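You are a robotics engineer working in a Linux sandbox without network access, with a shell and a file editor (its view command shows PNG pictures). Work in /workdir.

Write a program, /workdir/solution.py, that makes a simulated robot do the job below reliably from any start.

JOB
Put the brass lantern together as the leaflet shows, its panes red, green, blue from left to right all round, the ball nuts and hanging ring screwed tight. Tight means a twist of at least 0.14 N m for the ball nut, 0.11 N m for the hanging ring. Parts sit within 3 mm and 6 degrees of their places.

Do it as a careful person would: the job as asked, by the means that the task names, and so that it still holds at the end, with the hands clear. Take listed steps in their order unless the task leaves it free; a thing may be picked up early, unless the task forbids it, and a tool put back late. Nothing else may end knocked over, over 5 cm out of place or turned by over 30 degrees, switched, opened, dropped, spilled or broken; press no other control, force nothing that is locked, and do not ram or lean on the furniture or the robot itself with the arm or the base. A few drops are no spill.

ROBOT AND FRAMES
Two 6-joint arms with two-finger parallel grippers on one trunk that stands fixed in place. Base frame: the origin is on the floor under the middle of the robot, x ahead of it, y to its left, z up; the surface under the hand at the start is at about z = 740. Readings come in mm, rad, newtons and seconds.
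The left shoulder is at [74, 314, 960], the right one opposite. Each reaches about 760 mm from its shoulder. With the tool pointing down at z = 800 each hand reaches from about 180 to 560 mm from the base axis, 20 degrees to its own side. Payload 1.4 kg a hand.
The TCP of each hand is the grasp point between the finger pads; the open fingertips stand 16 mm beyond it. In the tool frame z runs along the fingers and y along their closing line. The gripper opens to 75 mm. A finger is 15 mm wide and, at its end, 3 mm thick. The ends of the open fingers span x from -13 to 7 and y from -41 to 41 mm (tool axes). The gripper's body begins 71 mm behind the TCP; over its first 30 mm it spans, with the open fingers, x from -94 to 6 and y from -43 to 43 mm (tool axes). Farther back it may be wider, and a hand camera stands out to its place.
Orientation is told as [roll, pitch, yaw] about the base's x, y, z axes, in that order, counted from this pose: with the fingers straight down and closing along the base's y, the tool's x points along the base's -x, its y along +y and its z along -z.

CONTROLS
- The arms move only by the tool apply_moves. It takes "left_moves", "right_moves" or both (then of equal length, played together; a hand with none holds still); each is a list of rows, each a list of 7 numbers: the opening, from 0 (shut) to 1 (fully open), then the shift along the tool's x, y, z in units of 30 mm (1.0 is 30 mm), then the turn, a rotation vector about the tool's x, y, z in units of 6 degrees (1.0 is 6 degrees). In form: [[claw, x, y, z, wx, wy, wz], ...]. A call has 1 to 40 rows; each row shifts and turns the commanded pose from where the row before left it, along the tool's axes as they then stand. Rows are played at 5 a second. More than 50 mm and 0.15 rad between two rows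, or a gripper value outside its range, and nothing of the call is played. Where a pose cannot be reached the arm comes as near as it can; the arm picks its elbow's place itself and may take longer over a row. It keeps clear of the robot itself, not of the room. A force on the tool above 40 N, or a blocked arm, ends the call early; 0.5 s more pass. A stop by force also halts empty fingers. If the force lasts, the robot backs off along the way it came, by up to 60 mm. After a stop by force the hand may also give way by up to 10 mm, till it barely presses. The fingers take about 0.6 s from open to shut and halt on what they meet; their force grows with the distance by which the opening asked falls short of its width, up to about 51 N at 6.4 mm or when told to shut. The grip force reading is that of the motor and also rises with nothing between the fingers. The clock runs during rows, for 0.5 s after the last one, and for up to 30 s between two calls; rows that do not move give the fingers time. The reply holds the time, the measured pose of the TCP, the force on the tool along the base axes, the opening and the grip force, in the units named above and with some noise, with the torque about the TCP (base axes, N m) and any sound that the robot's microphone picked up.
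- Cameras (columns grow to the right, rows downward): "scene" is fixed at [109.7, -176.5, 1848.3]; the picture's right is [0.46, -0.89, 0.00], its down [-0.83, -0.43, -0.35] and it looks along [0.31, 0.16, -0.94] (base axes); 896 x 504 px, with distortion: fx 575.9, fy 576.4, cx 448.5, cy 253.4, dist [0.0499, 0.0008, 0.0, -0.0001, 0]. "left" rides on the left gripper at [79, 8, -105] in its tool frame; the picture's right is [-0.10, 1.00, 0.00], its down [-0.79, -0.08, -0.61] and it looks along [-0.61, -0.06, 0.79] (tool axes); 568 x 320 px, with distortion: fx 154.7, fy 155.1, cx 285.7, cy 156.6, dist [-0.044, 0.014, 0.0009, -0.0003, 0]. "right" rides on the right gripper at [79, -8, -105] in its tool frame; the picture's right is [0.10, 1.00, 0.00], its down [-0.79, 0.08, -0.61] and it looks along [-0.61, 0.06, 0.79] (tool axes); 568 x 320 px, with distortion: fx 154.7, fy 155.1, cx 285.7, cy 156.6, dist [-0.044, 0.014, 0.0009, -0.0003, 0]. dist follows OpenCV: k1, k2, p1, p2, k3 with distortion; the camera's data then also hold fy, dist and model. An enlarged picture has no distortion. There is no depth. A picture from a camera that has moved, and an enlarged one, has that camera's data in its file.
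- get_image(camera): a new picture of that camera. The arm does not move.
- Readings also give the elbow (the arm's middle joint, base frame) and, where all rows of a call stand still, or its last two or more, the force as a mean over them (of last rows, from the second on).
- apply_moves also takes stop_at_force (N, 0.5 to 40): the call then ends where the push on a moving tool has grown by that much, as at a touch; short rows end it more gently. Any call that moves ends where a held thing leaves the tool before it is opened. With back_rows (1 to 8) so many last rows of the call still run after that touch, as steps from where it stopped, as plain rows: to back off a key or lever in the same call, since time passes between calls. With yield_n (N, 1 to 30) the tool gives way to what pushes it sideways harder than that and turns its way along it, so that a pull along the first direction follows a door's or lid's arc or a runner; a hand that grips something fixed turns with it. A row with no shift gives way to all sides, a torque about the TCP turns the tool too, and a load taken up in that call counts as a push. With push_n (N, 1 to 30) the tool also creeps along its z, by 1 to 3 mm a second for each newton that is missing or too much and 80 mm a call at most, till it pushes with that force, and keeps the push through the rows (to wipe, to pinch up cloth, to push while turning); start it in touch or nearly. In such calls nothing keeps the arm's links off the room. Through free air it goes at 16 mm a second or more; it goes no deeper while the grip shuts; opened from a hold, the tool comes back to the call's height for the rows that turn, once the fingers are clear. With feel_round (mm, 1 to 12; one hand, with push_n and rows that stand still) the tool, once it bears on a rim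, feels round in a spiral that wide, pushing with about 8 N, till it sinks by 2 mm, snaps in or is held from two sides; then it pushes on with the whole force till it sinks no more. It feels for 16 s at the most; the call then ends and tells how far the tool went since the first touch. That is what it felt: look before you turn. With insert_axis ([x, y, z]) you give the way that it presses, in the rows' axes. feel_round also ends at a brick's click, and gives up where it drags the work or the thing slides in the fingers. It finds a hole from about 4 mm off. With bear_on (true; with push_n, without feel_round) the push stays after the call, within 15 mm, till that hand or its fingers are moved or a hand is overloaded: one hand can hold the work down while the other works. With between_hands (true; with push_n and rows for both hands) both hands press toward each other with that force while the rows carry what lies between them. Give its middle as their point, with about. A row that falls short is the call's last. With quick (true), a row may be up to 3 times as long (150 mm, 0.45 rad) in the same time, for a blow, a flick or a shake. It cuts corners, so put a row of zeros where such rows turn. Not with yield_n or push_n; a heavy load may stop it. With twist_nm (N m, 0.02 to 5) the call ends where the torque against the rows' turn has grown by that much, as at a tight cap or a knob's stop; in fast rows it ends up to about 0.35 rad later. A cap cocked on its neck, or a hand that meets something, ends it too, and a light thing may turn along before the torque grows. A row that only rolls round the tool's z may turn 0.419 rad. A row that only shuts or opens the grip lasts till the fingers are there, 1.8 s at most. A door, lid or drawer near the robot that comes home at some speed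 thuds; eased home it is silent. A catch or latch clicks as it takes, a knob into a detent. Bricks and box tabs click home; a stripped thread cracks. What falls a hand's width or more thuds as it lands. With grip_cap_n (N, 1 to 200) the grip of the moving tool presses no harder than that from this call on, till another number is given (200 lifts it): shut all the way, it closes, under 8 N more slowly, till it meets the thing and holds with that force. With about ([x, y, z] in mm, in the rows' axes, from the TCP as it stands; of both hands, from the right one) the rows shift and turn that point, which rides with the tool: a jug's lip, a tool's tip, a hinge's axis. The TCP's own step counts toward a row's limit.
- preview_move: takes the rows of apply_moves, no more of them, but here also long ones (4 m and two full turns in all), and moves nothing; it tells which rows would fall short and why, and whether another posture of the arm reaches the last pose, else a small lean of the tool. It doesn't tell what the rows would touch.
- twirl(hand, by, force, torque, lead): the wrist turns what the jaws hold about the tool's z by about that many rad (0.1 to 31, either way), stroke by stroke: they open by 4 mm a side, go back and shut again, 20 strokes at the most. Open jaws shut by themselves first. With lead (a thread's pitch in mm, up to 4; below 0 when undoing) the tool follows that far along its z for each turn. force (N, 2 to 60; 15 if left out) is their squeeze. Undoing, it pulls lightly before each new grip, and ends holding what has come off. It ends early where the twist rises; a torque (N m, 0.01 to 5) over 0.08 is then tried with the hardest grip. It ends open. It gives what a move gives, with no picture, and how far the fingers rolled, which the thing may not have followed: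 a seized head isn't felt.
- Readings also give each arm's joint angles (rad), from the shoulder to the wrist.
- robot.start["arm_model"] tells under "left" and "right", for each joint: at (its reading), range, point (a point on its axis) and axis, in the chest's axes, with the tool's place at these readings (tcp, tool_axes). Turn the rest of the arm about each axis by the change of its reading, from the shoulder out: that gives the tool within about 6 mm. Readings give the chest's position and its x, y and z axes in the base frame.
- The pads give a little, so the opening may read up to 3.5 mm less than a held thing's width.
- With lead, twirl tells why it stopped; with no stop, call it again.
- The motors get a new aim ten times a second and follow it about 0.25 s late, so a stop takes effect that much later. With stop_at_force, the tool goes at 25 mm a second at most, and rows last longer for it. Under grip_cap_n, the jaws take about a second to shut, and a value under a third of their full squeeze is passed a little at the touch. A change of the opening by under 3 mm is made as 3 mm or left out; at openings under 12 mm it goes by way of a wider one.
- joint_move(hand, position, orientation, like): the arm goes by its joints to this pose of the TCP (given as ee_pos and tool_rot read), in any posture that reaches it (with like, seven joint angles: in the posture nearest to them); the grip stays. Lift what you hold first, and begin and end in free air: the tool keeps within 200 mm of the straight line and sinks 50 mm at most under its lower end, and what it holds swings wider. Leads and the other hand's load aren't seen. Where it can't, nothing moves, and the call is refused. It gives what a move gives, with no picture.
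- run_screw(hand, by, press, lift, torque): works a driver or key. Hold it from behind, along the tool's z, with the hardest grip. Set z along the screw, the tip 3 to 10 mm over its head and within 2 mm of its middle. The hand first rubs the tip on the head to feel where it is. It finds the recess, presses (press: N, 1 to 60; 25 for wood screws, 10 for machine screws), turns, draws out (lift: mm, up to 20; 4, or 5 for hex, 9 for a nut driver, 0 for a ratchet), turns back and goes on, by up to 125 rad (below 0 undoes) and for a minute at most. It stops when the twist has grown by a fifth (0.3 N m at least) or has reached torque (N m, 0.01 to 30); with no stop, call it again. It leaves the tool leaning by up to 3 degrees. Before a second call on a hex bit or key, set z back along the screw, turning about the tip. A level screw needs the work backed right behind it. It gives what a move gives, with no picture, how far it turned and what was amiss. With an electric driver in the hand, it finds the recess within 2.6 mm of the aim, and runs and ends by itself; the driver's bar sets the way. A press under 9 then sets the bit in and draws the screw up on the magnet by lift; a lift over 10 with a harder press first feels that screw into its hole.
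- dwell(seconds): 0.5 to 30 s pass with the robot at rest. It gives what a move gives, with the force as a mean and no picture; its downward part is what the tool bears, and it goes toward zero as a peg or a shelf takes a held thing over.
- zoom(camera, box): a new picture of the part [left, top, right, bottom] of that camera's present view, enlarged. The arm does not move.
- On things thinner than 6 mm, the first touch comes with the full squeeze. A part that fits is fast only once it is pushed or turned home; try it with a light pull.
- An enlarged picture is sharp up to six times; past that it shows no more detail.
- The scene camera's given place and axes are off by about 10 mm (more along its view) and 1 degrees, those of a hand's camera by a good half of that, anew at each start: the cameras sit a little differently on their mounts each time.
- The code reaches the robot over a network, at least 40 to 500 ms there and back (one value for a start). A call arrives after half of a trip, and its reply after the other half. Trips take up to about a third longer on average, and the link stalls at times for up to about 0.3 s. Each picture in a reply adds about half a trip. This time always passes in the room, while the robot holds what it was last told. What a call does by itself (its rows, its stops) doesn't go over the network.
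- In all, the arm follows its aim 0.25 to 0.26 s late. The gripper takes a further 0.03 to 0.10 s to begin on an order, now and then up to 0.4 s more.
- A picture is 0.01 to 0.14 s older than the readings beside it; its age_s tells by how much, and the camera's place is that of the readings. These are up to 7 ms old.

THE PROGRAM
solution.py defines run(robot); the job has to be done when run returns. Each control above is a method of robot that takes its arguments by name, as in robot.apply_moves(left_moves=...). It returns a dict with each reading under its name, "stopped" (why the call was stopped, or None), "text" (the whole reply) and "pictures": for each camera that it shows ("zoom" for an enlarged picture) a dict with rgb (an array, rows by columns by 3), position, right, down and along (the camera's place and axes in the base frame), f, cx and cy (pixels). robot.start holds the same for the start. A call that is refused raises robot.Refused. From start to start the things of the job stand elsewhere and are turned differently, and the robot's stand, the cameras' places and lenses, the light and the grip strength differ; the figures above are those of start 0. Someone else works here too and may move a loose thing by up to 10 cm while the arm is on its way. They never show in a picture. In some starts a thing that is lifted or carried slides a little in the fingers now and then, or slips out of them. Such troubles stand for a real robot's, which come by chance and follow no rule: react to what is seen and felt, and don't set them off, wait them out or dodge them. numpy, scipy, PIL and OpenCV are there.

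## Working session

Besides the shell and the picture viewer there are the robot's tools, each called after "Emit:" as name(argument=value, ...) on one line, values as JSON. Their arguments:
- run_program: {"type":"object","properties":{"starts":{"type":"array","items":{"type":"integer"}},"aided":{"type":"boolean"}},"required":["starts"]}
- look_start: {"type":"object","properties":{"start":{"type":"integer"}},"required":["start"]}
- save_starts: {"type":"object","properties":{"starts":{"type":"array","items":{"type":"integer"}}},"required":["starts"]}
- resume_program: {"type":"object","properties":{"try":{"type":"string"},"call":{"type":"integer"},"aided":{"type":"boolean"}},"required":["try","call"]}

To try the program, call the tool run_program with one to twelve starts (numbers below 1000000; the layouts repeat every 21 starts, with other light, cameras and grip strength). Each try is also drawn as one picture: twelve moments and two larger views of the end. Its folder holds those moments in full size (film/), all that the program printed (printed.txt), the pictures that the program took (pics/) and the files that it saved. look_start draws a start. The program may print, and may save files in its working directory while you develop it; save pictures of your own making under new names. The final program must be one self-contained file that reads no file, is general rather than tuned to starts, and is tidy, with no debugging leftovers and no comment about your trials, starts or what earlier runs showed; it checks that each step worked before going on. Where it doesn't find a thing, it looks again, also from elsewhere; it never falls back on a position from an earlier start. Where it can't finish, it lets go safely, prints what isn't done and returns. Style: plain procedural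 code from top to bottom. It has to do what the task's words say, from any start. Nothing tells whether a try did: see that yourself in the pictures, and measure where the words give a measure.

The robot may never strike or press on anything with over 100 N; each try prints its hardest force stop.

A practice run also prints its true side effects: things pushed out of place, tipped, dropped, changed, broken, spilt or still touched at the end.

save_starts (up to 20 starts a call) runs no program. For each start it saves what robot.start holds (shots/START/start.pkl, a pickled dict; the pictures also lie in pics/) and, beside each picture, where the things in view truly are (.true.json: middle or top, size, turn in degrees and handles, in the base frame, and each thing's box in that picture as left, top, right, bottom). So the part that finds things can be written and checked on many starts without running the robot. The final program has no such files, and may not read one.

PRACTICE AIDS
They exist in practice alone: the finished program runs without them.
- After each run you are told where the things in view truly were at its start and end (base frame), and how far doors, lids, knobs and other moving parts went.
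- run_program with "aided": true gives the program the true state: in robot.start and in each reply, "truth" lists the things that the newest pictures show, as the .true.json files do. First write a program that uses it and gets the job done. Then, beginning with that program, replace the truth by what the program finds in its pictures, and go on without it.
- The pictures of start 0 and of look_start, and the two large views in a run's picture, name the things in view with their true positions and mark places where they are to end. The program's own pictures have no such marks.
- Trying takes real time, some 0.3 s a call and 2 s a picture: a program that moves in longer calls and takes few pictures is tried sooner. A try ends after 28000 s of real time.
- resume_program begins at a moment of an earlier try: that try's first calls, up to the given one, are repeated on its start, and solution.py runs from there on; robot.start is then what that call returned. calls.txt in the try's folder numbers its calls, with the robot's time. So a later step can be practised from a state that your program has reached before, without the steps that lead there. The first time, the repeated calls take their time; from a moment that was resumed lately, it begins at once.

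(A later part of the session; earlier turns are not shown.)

```bash
cd /workdir; cat dev/src/60_find.py
```

```text
# ---------------------------------------------------------------- calibrating the arms on the frame

ERROR_SIZES = np.r_[np.array([1.5, 1.5, 1.5, 4, 2, 1.5]) * DEG, 12, 12, 6, np.array([0.5, 0.5, 0.3]) * DEG,
                    5, 5, 5, [0.5 * DEG] * 3]
FRAME_MIDDLE = shift(z=80)


def on_table(x, y, yaw):
    return shift(x, y, TABLE) @ spin(Z, yaw)


def middle_of(part):
    return (pose_of(part) @ shift(z=HEIGHT[part['kind']] / 2))[:3, 3]


def calibrate():
    """Finds the errors of both arms, and the frame's places, that explain all sightings of the frame."""
    sightings = job['sightings']

    def misfit(values):
        errors, places = values[:36].reshape(2, 18), values[36:].reshape(-1, 3)
        misses = [errors.ravel()]
        for hand, own in zip(SIDE, errors * ERROR_SIZES):
            if sightings[hand]:
                q, seen, stage = (np.array(column) for column in zip(*sightings[hand]))
                miss = inv(on_table(*places[stage].T) @ FRAME_MIDDLE) @ camera_pose(hand, q, own) @ seen @ FRAME_MIDDLE
                misses.append((untwist(miss) / np.repeat([0.7, 0.15 * DEG], 3)).ravel())
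        return np.concatenate(misses)

    guess = np.r_[np.ravel([arms[hand]['errors'] / ERROR_SIZES for hand in SIDE]), np.ravel(job['places'])]
    values = least_squares(misfit, guess, loss='soft_l1', f_scale=2, x_scale='jac', max_nfev=25).x
    for hand, own in zip(SIDE, values[:36].reshape(2, 18)):
        arms[hand]['errors'] = own * ERROR_SIZES
    job['places'] = list(values[36:].reshape(-1, 3))
    job['frame']['pose'] = on_table(*job['places'][-1])


def lantern():
    """The model of the frame with all that is built into it."""
    return joined(MODELS['frame'], *[moved(MODELS[part['kind']], part['seat']) for part in job['parts'] if 'seat' in part])


def match_frame(view, middle, reach, yaws):
    """The frame's pose as this view alone shows it, or None."""
    best = None
    poses = scan(view, job['frame'], middle, reach, on_table(0, 0, yaws), step=5.0)
    for pose in poses[:30:10]:
        pose, _ = climb([view], job['frame'], pose, np.r_[5, 5, 5, [2.5 * DEG] * 3], rounds=9)
        found = body(lantern(), pose, pose @ FRAME_MIDDLE, 10.0, 5 * DEG)
        fit([view], [found], shakes=[0.01])
        if best is None or found['score'] > best['score']:
            best = found
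        if best['score'] > 0.52:
            break
    return best['pose'] if best and best['score'] > 0.42 else None


def find_frame():
    """Looks over the table with either hand until the frame shows."""
    for hand, x, y in (('left', 490, 0), ('right', 490, 0), ('left', 350, 150), ('right', 450, -250), ('left', 490, 250)) * 2:
        spot = np.array([x, y, TABLE + 60])
        if arms[hand]['part'] is None and take_viewpoint(hand, spot, 380, (-0.5, 0.4 * SIDE[hand], 0.8), margin=40):
            pose = match_frame(snap(hand, spot, 230), spot, 220, around(48)[:8])
            if pose is not None:
                before = job['frame'].get('pose', pose)
                pose = max(pose @ CORNERS, key=lambda turned: turned[:3, 0] @ before[:3, 0])
                job['frame']['pose'], job['studs known'] = pose, False
                job['parts'][:1] = [job['frame']]
                return
        park(hand)
    raise RuntimeError('the frame was not found')


def sight_frame(hand, count):
    """Takes views of the frame from postures that differ as much as they can, and calibrates on them."""
    frame, sightings, views = job['frame'], job['sightings'][hand], []
    for _ in range(count + 4):
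        if len(views) == count:
            break
        middle, known = middle_of(frame), len(sightings) >= 3
        side = unit(shoulder(hand)[:3, 3] - middle) + Z * 0.6
        if not take_viewpoint(hand, middle, 280, side, 0.6, [q for q, _, _ in sightings], 25 if known else 40, [frame]):
            continue
        view = snap(hand, middle, 105 if known and views else 135)
        yaw = heading_of(frame['pose'][:3, 0])
        reach, yaws = (20, np.arange(-2, 3) * 4 * DEG) if known and views else (90, np.arange(-4, 4) * 7.5 * DEG)
        pose = match_frame(view, middle, reach, yaw + yaws)
        if pose is not None:
            sightings.append((view['q'], inv(view['camera']) @ pose, len(job['places']) - 1))
            views.append(view)
            calibrate()
    if len(views) < max(count - 2, 1):
        return False
    for view, (_, seen, _) in zip(views, sightings[-len(views):]):
        set_camera(view, frame['pose'] @ inv(seen))
    if not job['studs known']:
        turned = with_holes_right(views, 'frame', frame['pose'])
        job['places'][-1][2], job['studs known'] = heading_of(turned[:3, 0]), True
        frame['pose'] = turned
    del sightings[-len(views):]
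    for view in views:
        set_camera(view, camera_pose(hand, view['q']))
        found = body(lantern(), frame['pose'], frame['pose'] @ FRAME_MIDDLE, 4.0, 5 * DEG)
        fit([view], [found], shakes=[0.01])
        sightings.append((view['q'], inv(view['camera']) @ found['pose'], len(job['places']) - 1))
    calibrate()
    return True


def set_camera(view, camera):
    view.update(camera=camera, blinds=apply(camera @ inv(view['camera']), view['blinds']))


def park(hand):
    travel(hand, shift(260, 420 * SIDE[hand], 975) @ DOWN)


def set_up(robot):
    job.update(robot=robot, readings=robot.start, parts=[], places=[], sightings={hand: [] for hand in SIDE},
               frame={'kind': 'frame', 'colour': 'brass'}, random=np.random.default_rng(0),
               room=[block(400, 900, 0, 900, shift(570)), block(200, 900, 0, 1100, shift(850))])
    job['studs known'] = False
    for hand in SIDE:
        picture = robot.start['pictures'][hand]
        camera = at(picture['position'])
        camera[:3, :3] = Rotation.from_matrix(np.c_[picture['right'], picture['down'], picture['along']]).as_matrix()
        x, y = combos(np.linspace(220, 380, 15), np.linspace(100, 500, 25) * SIDE[hand])
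        pixels = project(lens_of(picture), apply(inv(camera), np.c_[x, y, 0 * x + TABLE]))
        wood = np.median(sample(tints_of(picture['rgb']), pixels[None])[0], axis=0)
        arms[hand] = {'errors': np.zeros(18), 'mount': inv(read_pose(hand)) @ camera, 'picture': picture,
                      'wood': wood, 'opening': 75.0, 'part': None}
        restart(hand)


# ---------------------------------------------------------------- finding the loose parts

PARTS = ([('crown', 'brass'), ('dome', 'brass'), ('cup', 'brass'), ('candle', 'pink')]
         + [('pane', colour) for colour in ('red', 'green', 'blue')] * 2 + [('ring', 'brass')] + [('nut', 'brass')] * 3)
# The ways a part may rest: its tilt in degrees, its roll about its own axis, the headings to try, its lowest point.
RESTS = {
    'crown': [(0, 0, around(36)[:6], 14)],
    'dome': [(0, 0, around(24)[:4], 5)],
    'cup': [(0, 0, [0], 5)],
    'candle': [(0, 0, [0], 4), (90, 0, around(16), 4)],
    'pane': [(0, 0, around(24)[:12], 8)],
    'ring': [(0, 0, around(16)[:8], 4), (102, 90, around(24), 3), (95, 65, around(24), 1), (95, 115, around(24), 1)],
    'nut': [(0, 0, [0], 4), (88, 0, around(16), 4), (112, 0, around(16), 3)],
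}
WOBBLE = {'pane': (1, 1, 5), 'crown': (2, 2, 4), 'nut': (10, 10, 10), 'ring': (10, 10, 10)}


def grounded(kind, poses, level):
    """The poses, with the part's middle over the origin and its lowest point at that level."""
    corners = apply(poses, MODELS[kind]['faces'].reshape(-1, 3))
    middles = apply(poses, [Z * HEIGHT[kind] / 2])[..., 0, :]
    return shift(-middles[..., 0], -middles[..., 1], level - corners[..., 2].min(-1)) @ poses


def rests_of(kind):
    return [grounded(kind, spin(Z, headings) @ spin(Y, tilt * DEG) @ spin(Z, roll * DEG), TABLE + level)
            for tilt, roll, headings, level in RESTS[kind]]


def mask_out(views, part):
    """Takes the pixels of a known part out of the search for others."""
    for view in views:
        seen = 1 - cv2.dilate(cover(view, apply(pose_of(part), MODELS[part['kind']]['faces'])), np.ones((3, 3)))
        for mask in view['masks'].values():
            mask *= seen


def in_sight(view, part, pose):
    """The share of the part that lies in the picture and is not masked out."""
    points = MODELS[part['kind']]['faces'].mean(1)
    pixels = project(view['lens'], apply(inv(view['camera']) @ pose, points))
    return (sample(view['masks'][part['colour']], pixels[None]) != 0).mean()


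def rating(views, part, pose):
    """The part's contrast at this pose, over the views that show it; and those views."""
    shares = [in_sight(view, part, pose) for view in views]
    showing = [view for view, share in zip(views, shares) if share > 0.5]
    total = sum(contrast(view, part, pose[None], probes(view, part, pose, 2.5))[0] for view in showing)
    return total / (sum(share for share in shares if share > 0.5) + 0.3 * (len(views) > 2) + 1e-3), showing


def match(views, part, spots, reach):
    """Looks for the part near the spots, one for each view. Gives its fitted body, or None."""
    kind, step = part['kind'], 4.0 if reach > 30 else 2.0
    guesses = [(*rating(views, part, pose), pose) for rests in rests_of(kind) for view, spot in zip(views, spots)
               for pose in distinct(scan(view, part, spot, reach, rests, step), kind, 3)]
    climbed = [(0.45, [], None)]
    for score, showing, pose in sorted(guesses, key=lambda guess: -guess[0])[:10]:
        if showing and score > climbed[0][0] - 0.4:
            pose, _ = climb(showing, part, pose, np.r_[3, 3, 3, np.array(WOBBLE.get(kind, (4, 4, 6))) * DEG])
            climbed = sorted(climbed + [(*rating(views, part, pose), pose)], key=lambda guess: -guess[0])
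    fitted = []
    for score, showing, pose in climbed[:4]:
        if showing and score > max(climbed[0][0] - 0.15, 0.45):
            found = resting_body(kind, pose, 4.0, 5 * DEG)
            fit(showing, [found], (5, 3, 2, 1.4, 1, 1), [1.0] * len(showing))
            fitted.append((found['score'] + 0.5 * score, found))
    return max(fitted, key=lambda each: each[0], default=(0, None))[1]


def resting_body(kind, pose, slack, turn):
    """A loose part to fit. The foot of a standing pane is hidden in its holder."""
    found = loose_body(kind, pose, slack, turn)
    if kind == 'pane' and tilt_of(pose) < 0.3:
        upper = MODELS[kind]['edges'][..., 2].max(1) > 5
        found['model'] = {key: value if key == 'faces' else value[upper] for key, value in MODELS[kind].items()}
    return found


def distinct(poses, kind, count):
    """The first poses that are not merely small shifts of earlier ones."""
    kept = []
    ends = apply(poses, [(0, 0, 0), (0, 0, HEIGHT[kind])])
    for _ in range(count):
        if len(poses):
            kept.append(poses[0])
            far = norm(ends - ends[0], axis=2).max(1) > 14
            poses, ends = poses[far], ends[far]
    return kept


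def survey(spots, side, parts):
    """Looks at the spots from that side and searches the pictures for the parts. Gives those not found."""
    views, seen = [], []
    for spot in spots:
        hand = 'left' if spot[1] > -30 else 'right'
        if arms[hand]['part'] is None and take_viewpoint(hand, spot, 350, side, 0.2):
            views.append(snap(hand, spot, 125))
            seen.append(spot)
    job['parts'] = [known for known in job['parts'] if not any(known is part for part in parts)]
    for known in job['parts']:
        mask_out(views, known)
    missing = []
    for part in parts:
        found = match(views, part, seen, 190)
        if found:
            part['pose'] = found['pose']
            job['parts'].append(part)
            mask_out(views, part)
        else:
            missing.append(part)
    return missing


def find_parts(missing):
    for x, side in ((490, (-0.5, 0, 0.85)), (420, (-0.15, 0, 1)), (560, (-0.7, 0, 0.7))):
        if missing:
            missing = survey([np.array([x, y, TABLE + 30]) for y in range(-520, 561, 135)], side, missing)
    if missing:
        raise RuntimeError('not found: ' + ', '.join(part['kind'] for part in missing))


def map_room():
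    """Replaces the unknown space over the table by the rack's holders, the leaflet and what lies behind."""
    panes = [part['pose'] for part in job['parts'] if part['kind'] == 'pane']
    x, y = np.median(panes, axis=0)[:2, 3]
    leaflet = shift(x + 115, y - 550, TABLE) @ spin(Y, 22 * DEG) @ shift(100)
    job.update(holders=panes, table_edge=x - 325,
               room=[block(100, 300, 0, 330, leaflet), block(200, 900, 0, 1100, shift(x + 470))]
               + [block(23, 12, 0, 20, pose) for pose in panes])


def others_masked(view, part):
    for known in job['parts']:
        if known is not part and not any(known is arm['part'] for arm in arms.values()):
            mask_out([view], known)
    return view


def look_at(hand, part, reach):
    """Views from two sides of what lies within reach of the part's place."""
    middle, size, views = middle_of(part), SIZE[part['kind']], []
    toward = unit((shoulder(hand)[:3, 3] - middle) * (1, 1, 0))
    if part['kind'] == 'pane' and tilt_of(part['pose']) < 0.3:
        toward = part['pose'][:3, 1] * np.copysign(1, toward @ part['pose'][:3, 1])
    for turn in np.array([-1, 1]) * job['random'].uniform(0.6, 0.85):
        side = spin(Z, turn)[:3, :3] @ toward + 1.1 * Z
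        if take_viewpoint(hand, middle, 165 + size + 0.7 * reach, side, 0.2, ignore=[part]):
            views.append(others_masked(snap(hand, middle, size + min(reach, 130)), part))
    return views


def locate(hand, part):
    """Measures the part from two sides, searching for it if it has moved."""
    for reach in (25, 130, 25, 200, 25, 0, 25, 25):
        if not reach:
            find_parts([part])
            continue
        views = look_at(hand, part, reach)
        found = match(views, part, [middle_of(part)] * 2, reach)
        if found:
            part['pose'] = found['pose']
            if reach == 25 and found['score'] > 0.45:
                return
    raise RuntimeError('the %s could not be measured' % part['kind'])
```

```bash
cd /workdir; cat dev/src/70_grip.py
```

```text
# ---------------------------------------------------------------- picking and putting down

# The cup is held from inside, told by a width below zero: fingers round it would not pass between the posts.
WIDTH = {'frame': 24.5, 'cup': -29, 'candle': 36, 'pane': 5, 'crown': 28.5, 'dome': 22, 'nut': 21.5, 'ring': 21.5}
SQUEEZE = {'frame': 60, 'cup': 30, 'candle': 30, 'pane': 45, 'crown': 60, 'dome': 60, 'nut': 30, 'ring': 30}
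SPARE = 18.0
# Where and how wide a part is gripped to stand it up.
WAIST = {'ring': (4.5, 21.5), 'nut': (7, 21.5), 'candle': (42, 36), 'cup': (14, 45), 'dome': (79, 22)}
# The heights over its seat at which a part is steered on the way in.
STAGES = {'cup': (136, 50, 11), 'candle': (134, 26), 'pane': (122, 116), 'crown': (34, 21), 'dome': (42, 13),
          'nut': (18, 13), 'ring': (15, 13)}


def grip_poses(point, yaw, pitch, depth):
    """Tool poses that put the fingertips that deep past the point. They close level and lean about that line."""
    return point @ spin(Z, yaw) @ spin(Y, pitch) @ DOWN @ shift(1, 0, depth - 16)


def screw_grip(yaw, height=0.0):
    return shift(z=height + 20.0) @ spin(Z, yaw) @ DOWN


def grips_on(kind):
    """The ways to hold a part for setting it in, as tool poses in its axes, and what each costs."""
    if kind == 'pane':
        yaw, pitch, offset = combos([0, PI], np.linspace(-0.7, 0.7, 15), [-4, 0, 4, 8])
        return grip_poses(shift(z=102), yaw, pitch, 8) @ shift(offset), abs(pitch) + 0.03 * abs(offset)
    if kind == 'crown':
        side, yaw, pitch = combos(np.arange(6), [-PI / 2, PI / 2], np.linspace(-0.6, 0.6, 7))
        return grip_poses(SIDES[side] @ shift(52.4, 0, 4), yaw, pitch, 6), 1.5 * abs(pitch)
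    if kind in ('nut', 'ring'):
        yaw = around(24 if kind == 'nut' else 2)
        return screw_grip(yaw), 0 * yaw
    if kind == 'cup':
        yaw = around(24)
        return grip_poses(shift(z=24), yaw, -0.25, 6) @ shift(1), 0 * yaw
    height, depth, pitches = {'candle': (57, 6, np.linspace(-0.6, 0.2, 9)), 'dome': (79, 5, np.linspace(-0.9, 0.9, 10))}[kind]
    yaw, pitch = combos(around(24), pitches)
    return grip_poses(shift(z=height), yaw, pitch, depth), 0.5 * abs(pitch)


def seats_like(kind, seat):
    """All poses in the frame that are as good as this seat."""
    return seat @ spin(Z, around({'pane': 2, 'crown': 3, 'dome': 6}.get(kind, 24)))


def within_reach(hand, seat):
    """The ring's seat, leaning toward the shoulder as little as the wrist needs at that height."""
    pose = job['frame']['pose'] @ seat
    toward = heading_of(apply(inv(pose), [shoulder(hand)[:3, 3]])[0])
    leans = shift(z=9) @ spin(Z, toward) @ spin(Y, np.arange(8) * DEG)
    fits = joints_for(hand, pose @ leans @ screw_grip(PI, 5))[:, 3] < HIGHEST[3] - 0.005
    return seat @ leans[fits.argmax()] @ spin(Z, -toward) @ shift(z=-9)


def hover(kind, seats, height):
    """The pose(s) at that height over the seats. A pane waits inside its slot at first, clear of the studs."""
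    inward = 0.27 * (kind == 'pane' and height == STAGES[kind][0])
    return at(-inward * seats[..., :3, 3] * (1, 1, 0)) @ seats @ shift(z=height)


def seat_costs(hand, part, seats, grips, margin=-1):
    """The cost of setting the part in at each of the seats (columns) with each of the grips (rows)."""
    kind = part['kind']
    way = np.stack([hover(kind, seats, height) for height in (STAGES[kind][0], STAGES[kind][-1], 3)], 1)
    routes = job['frame']['pose'] @ way @ grips[:, None, None]
    _, first, same = np.unique(routes[:, :, 0].reshape(-1, 16).round(2) + 0.0, axis=0, return_index=True, return_inverse=True)
    blocks = obstacles(hand, [part, job['frame']] if kind == 'cup' else [part], False)
    costs = penalties(hand, routes.reshape(-1, 3, 4, 4)[first], abs(WIDTH[kind]) + 3, blocks, margin, 9)
    costs = costs[same.ravel()].reshape(len(grips), len(seats))
    if kind == 'cup':
        heading = heading_of((seats @ grips[:, None])[..., :3, 0])
        costs += np.where(np.cos(6 * heading) > 0.7, 1 - np.cos(3 * heading), np.inf)
    if kind in ('nut', 'ring'):
        costs += abs(SIDE[hand] * joints_for(hand, routes[:, :, 0])[..., 5] - 1) / 3
    return costs


def lowest_point(part):
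    return apply(part['pose'], MODELS[part['kind']]['faces'].reshape(-1, 3))[:, 2].min()


def pick_costs(hand, part, grips, width, ignore=()):
    tools = part['pose'] @ grips
    routes = np.stack([tools @ shift(z=-45), tools @ shift(z=-20), tools, shift(z=35) @ tools], 1)
    ground = lowest_point(part) - (8 if part['kind'] == 'crown' else 0)
    return penalties(hand, routes, abs(width + SPARE), obstacles(hand, [part, *ignore], False), 0, 10, ground)


def holds(hand, part):
    return max(abs(part['width']) - 5, 0.8) < gap(hand) < abs(part['width']) + 4


def shut_on(hand, part):
    set_fingers(hand, 0 if part['width'] > 0 else 8 - part['width'], grip_cap_n=SQUEEZE[part['kind']])
    arms[hand]['part'] = part if holds(hand, part) else None
    return holds(hand, part)


def grasp(hand, part, grip, width):
    """Checks the part's place once more from just before it, and shuts the fingers on it."""
    kind = part['kind']
    set_fingers(hand, abs(width + SPARE))
    if not travel(hand, part['pose'] @ grip @ shift(z=-45)):
        return False
    near = snap(hand, middle_of(part), SIZE[kind] + 20)
    nudge = shift_to_edges(near, resting_body(kind, part['pose'], 1, 1)['model'], part['pose'], 10)
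    found = resting_body(kind, at(nudge) @ part['pose'], 2.0, 0.7 * DEG)
    fit([near], [found], shakes=[0.01])
    if found['score'] < 0.42:
        return False
    part.update(pose=found['pose'], grip=grip, width=width)
    tool = part['pose'] @ grip
    take_up_slack(hand)
    if glide(hand, tool @ shift(z=-20)):
        settle(hand, tool @ shift(z=-20))
        glide(hand, tool, pace=0.2)
        if shut_on(hand, part):
            return True
    let_go(hand, width + SPARE, -45 * tool[:3, 2])
    return False


def let_go(hand, opening, retreat):
    arms[hand]['part'] = None
    set_fingers(hand, abs(opening))
    glide(hand, at(retreat) @ goal_pose(hand))


def lift(hand):
    """Lifts the part. If it slides so far that the grip changes, it is set back."""
    part, tool = arms[hand]['part'], goal_pose(hand)
    glide(hand, shift(z=35) @ tool, pace=0.2)
    if holds(hand, part):
        return True
    if gap(hand) > 0.8:
        glide(hand, shift(z=6) @ tool, pace=0.15)
    let_go(hand, part['width'] + SPARE, 40 * Z)
    return False


def held_pose(hand):
    return tool_pose(hand) @ inv(arms[hand]['part']['grip'])


def still_holds(hand):
    """Tells whether the part may still be in the fingers; if not, notes where to look for it."""
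    part = arms[hand]['part']
    if part is not None and gap(hand) <= 0.8:
        part['pose'], arms[hand]['part'] = shift(*held_pose(hand)[:2, 3], TABLE), None
    return arms[hand]['part'] is not None


def pick_for(hand, part, seat):
    """Picks the part with a grip that lets it be set in. Gives None if there is no such grip."""
    kind = part['kind']
    grips, own_costs = grips_on(kind)
    for skew in np.array([0, 3, -3, 6, -6, 10, -10] if kind == 'pane' else [0]) * DEG:
        skewed = grips @ shift(z=8) @ spin(X, skew) @ shift(z=-8)
        costs = own_costs + pick_costs(hand, part, skewed, WIDTH[kind])
        best = np.argsort(costs)[:min(np.isfinite(costs).sum(), 120)]
        if len(best):
            costs = costs[best] + seat_costs(hand, part, seats_like(kind, seat), grips[best]).min(1)
            if costs.min() < np.inf:
                choice = best[costs.argmin()]
                held = grasp(hand, part, skewed[choice], WIDTH[kind])
                part['grip'] = grips[choice]
                return held and lift(hand)
    return None


def free_spots(hand, part):
    """The places on the table before this arm that lie farthest from other things."""
    x, y = combos(job['table_edge'] + np.arange(100, 201, 25), SIDE[hand] * np.arange(100, 481, 20))
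    spots = np.c_[x, y, 0 * x + TABLE]
    room = distance_to(obstacles(hand, [part], False), spots + 15 * Z)
    merit = np.minimum(room, 130) - 0.3 * abs(norm(spots[:, :2] - shoulder(hand)[:2, 3], axis=1) - 300)
    return np.array(distinct(at(spots[np.argsort(-merit)]), 'nut', 4))


def best_rest(hand, part, grips, costs, width):
    """The grip and the pose in which to put the part down: nearly upright, or else lying handy for a slanting grip."""
    kind, spots, blocks = part['kind'], free_spots(hand, part), obstacles(hand, [part], False)
    places = (spots[:, None] @ spin(Z, around(12))).reshape(-1, 4, 4)
    slanting = places[:, None] @ grip_poses(shift(12, 0, 10), PI, -0.75, 4) @ shift(z=np.array([-45, 0]))
    handy = np.minimum(penalties(hand, slanting, abs(width + SPARE), blocks, 0, 12), 6)
    tips = np.outer([-1, 1], [0, 9, 18, 100] + [27] * (kind == 'nut')).ravel()[1:] * DEG
    index, tip = combos(np.arange(len(grips)), tips)
    leaning = grounded(kind, spin(grips[index, :3, 1], tip), 1.0)
    leaning = spin(Z, -heading_of(leaning[:, :3, 2])) @ leaning
    usable = np.flatnonzero((leaning @ grips[index])[:, 2, 2] < -0.4)
    choice, place = combos(usable, np.arange(len(places)))
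    index, tip, rests = index[choice], abs(tip[choice]), places[place] @ leaning[choice]
    tools = rests @ grips[index]
    routes = np.stack([shift(z=30) @ tools, tools, tools @ shift(z=-45)], 1)
    costs = costs[index] + np.where(tip < 1, 10 * tip, 8 + 2 * handy[place]) + 0.01 * place
    costs += penalties(hand, routes, abs(width + SPARE), blocks, 0, 12)
    if not np.isfinite(costs).any():
        raise RuntimeError('there is no way to put the %s down' % kind)
    return grips[index[costs.argmin()]], rests[costs.argmin()]


def turning_grips(part, by_loop):
    """The ways to take a part from above to stand it up, and its width there."""
    height, width = (LOOP[2, 3], 36) if by_loop else WAIST[part['kind']]
    yaws = [-PI / 2, PI / 2] if by_loop else heading_of(part['pose'][2]) + around(24)
    grips = grip_poses(shift(z=height), *combos(yaws, np.arange(-2.5, 2.51, 0.1)), 4)
    tools = part['pose'] @ grips
    usable = (tools[:, 2, 2] < -0.5) & (abs(tools[:, 2, 1]) < (0.2 if by_loop else 0.6))
    if part['kind'] == 'ring' and not by_loop:
        x, y, z = apply(inv(grips) @ LOOP, spin(Z, around(24))[:, :3, 0] * 16.3).T
        usable &= ~((abs(y) > 7.5) & (z < 19) & (x < 10) & (x > np.interp(z, FINGER[:, 0], FINGER[:, 1]) - 3)).any(0)
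    return grips[usable], width


def stand_up(hand, part):
    """Brings a part that lies or is hard to reach to a free spot, as nearly upright as the wrist can turn it."""
    flat_ring = part['kind'] == 'ring' and part['pose'][2, 2] < -0.15 and not part.get('slipped')
    small = [each for each in job['parts'] if each['kind'] in ('nut', 'ring') and 'seat' not in each]
    for by_loop, brushed in [(True, ())] * int(flat_ring) + [(False, ()), (False, small)] * (part['kind'] in WAIST):
        grips, width = turning_grips(part, by_loop)
        costs = pick_costs(hand, part, grips, width, brushed) + 6 * abs((part['pose'] @ grips)[:, 2, 1])
        grips, costs = grips[costs < np.inf], costs[costs < np.inf]
        if len(grips):
            best = np.union1d(np.argsort(costs + 4 * grips[:, 2, 2])[:24], np.argsort(costs)[:8])
            grip, rest = best_rest(hand, part, grips[best], costs[best], width)
            done = grasp(hand, part, grip, width) and lift(hand) and put_down(hand, rest)
            part['slipped'] = by_loop and not done
            return
    raise RuntimeError('the %s cannot be reached' % part['kind'])


def put_down(hand, rest):
    part = arms[hand]['part']
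    tool = rest @ part['grip']
    if not travel(hand, shift(z=30) @ tool) and holds(hand, part):
        raise RuntimeError('there is no way to put the %s down' % part['kind'])
    if not still_holds(hand):
        return False
    settle(hand, shift(z=30) @ tool)
    glide(hand, shift(z=-2) @ tool, pace=0.15)
    part['pose'] = rest
    let_go(hand, max(part['width'], 36 * (part['kind'] == 'ring'), key=abs) + SPARE, -45 * tool[:3, 2])
    return True


def set_aside(hand):
    """Puts down on a free spot what the hand holds."""
    if still_holds(hand):
        part = arms[hand]['part']
        put_down(hand, best_rest(hand, part, part['grip'][None], np.zeros(1), part['width'])[1])


# ---------------------------------------------------------------- bringing the frame within reach

def work_place():
    """A free spot where both hands reach over the finished lantern."""
    x, y = combos(max(285, job['table_edge'] + 80) + np.arange(0, 31, 10), np.arange(60, 121, 10))
    blocks = np.array([row for part in job['parts'] if part is not job['frame']
                       for row in placed(BLOCKS[part['kind']], part['pose'])])
    crowding = np.clip(135 - distance_to(blocks, np.c_[x, y, 0 * x + TABLE + 15]), 0, None)
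    best = (np.hypot(x - 285, y - 110) + 3 * crowding).argmin()
    return np.array([x[best], y[best], TABLE])


def pull_frame(step):
    """Slides the frame by a post, by that step or as much of it as an arm can."""
    frame, options = job['frame'], []
    post, yaw, pitch = combos(np.arange(6), [0, PI], np.linspace(-1, 1, 21))
    grips = grip_poses(CORNERS[post] @ shift(63.5, 0, 72), yaw, pitch, 12)
    trailing = 1 - (frame['pose'] @ CORNERS[post])[:, :3, 0] @ unit(step)
    for hand in SIDE:
        tools = frame['pose'] @ grips
        costs = trailing + 1.5 * tools[:, :3, 2] @ unit(step) + penalties(hand, tools[:, None] @ shift(z=np.array([-45, -20, 0])), WIDTH['frame'] + SPARE,
                                     obstacles(hand, (), False), 2, 8)
        for share in (1, 0.7, 0.4):
            routes = at(np.linspace(0, 1.05 * share, 5)[:, None] * step) @ tools[:, None]
            routes = np.concatenate([routes, routes[:, -1:] @ shift(z=-50)], 1)
            total = costs + 5 * (1 - share) + penalties(hand, routes, WIDTH['frame'], obstacles(hand, [frame], False), 8, 25)
            options.append((total.min(), hand, grips[total.argmin()], share))
    cost, hand, grip, share = min(options, key=lambda option: option[0])
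    if cost == np.inf:
        raise RuntimeError('the frame cannot be reached')
    park(other(hand))
    if grasp(hand, frame, grip, WIDTH['frame']):
        start = tool_pose(hand)
        for _ in range(3):
            rest = step * share + 8 * unit(step) - (tool_pose(hand) - start)[:3, 3] * (1, 1, 0)
            if norm(rest) < 8 or not glide(hand, at(rest) @ goal_pose(hand), pace=0.25):
                break
        play(hand, paced(hand, np.linspace(arms[hand]['goal'], read_joints(hand), 5), 0.25))
        frame['pose'] = at((tool_pose(hand) - start)[:3, 3] * (1, 1, 0)) @ frame['pose']
        let_go(hand, WIDTH['frame'] + SPARE, -50 * start[:3, 2])
    follow_frame(hand, 1)


def follow_frame(hand, count):
    """Measures the frame anew after it has been moved."""
    for _ in range(3):
        pose = job['frame']['pose']
        job['places'].append(np.r_[pose[:2, 3], heading_of(pose[:3, 0])])
        if sight_frame(hand, count):
            return
        find_frame()
    raise RuntimeError('the frame could not be measured')


def fetch_frame():
    end = work_place()
    for _ in range(6):
        step = end - job['frame']['pose'][:3, 3]
        if norm(step) < 20:
            break
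        pull_frame(step * (1, 0, 0) if step[0] < -60 and abs(step[1]) > 30 else step)
    job['studs known'] = False
    for hand in SIDE:
        park(other(hand))
        if not sight_frame(hand, 4):
            follow_frame(hand, 4)
```

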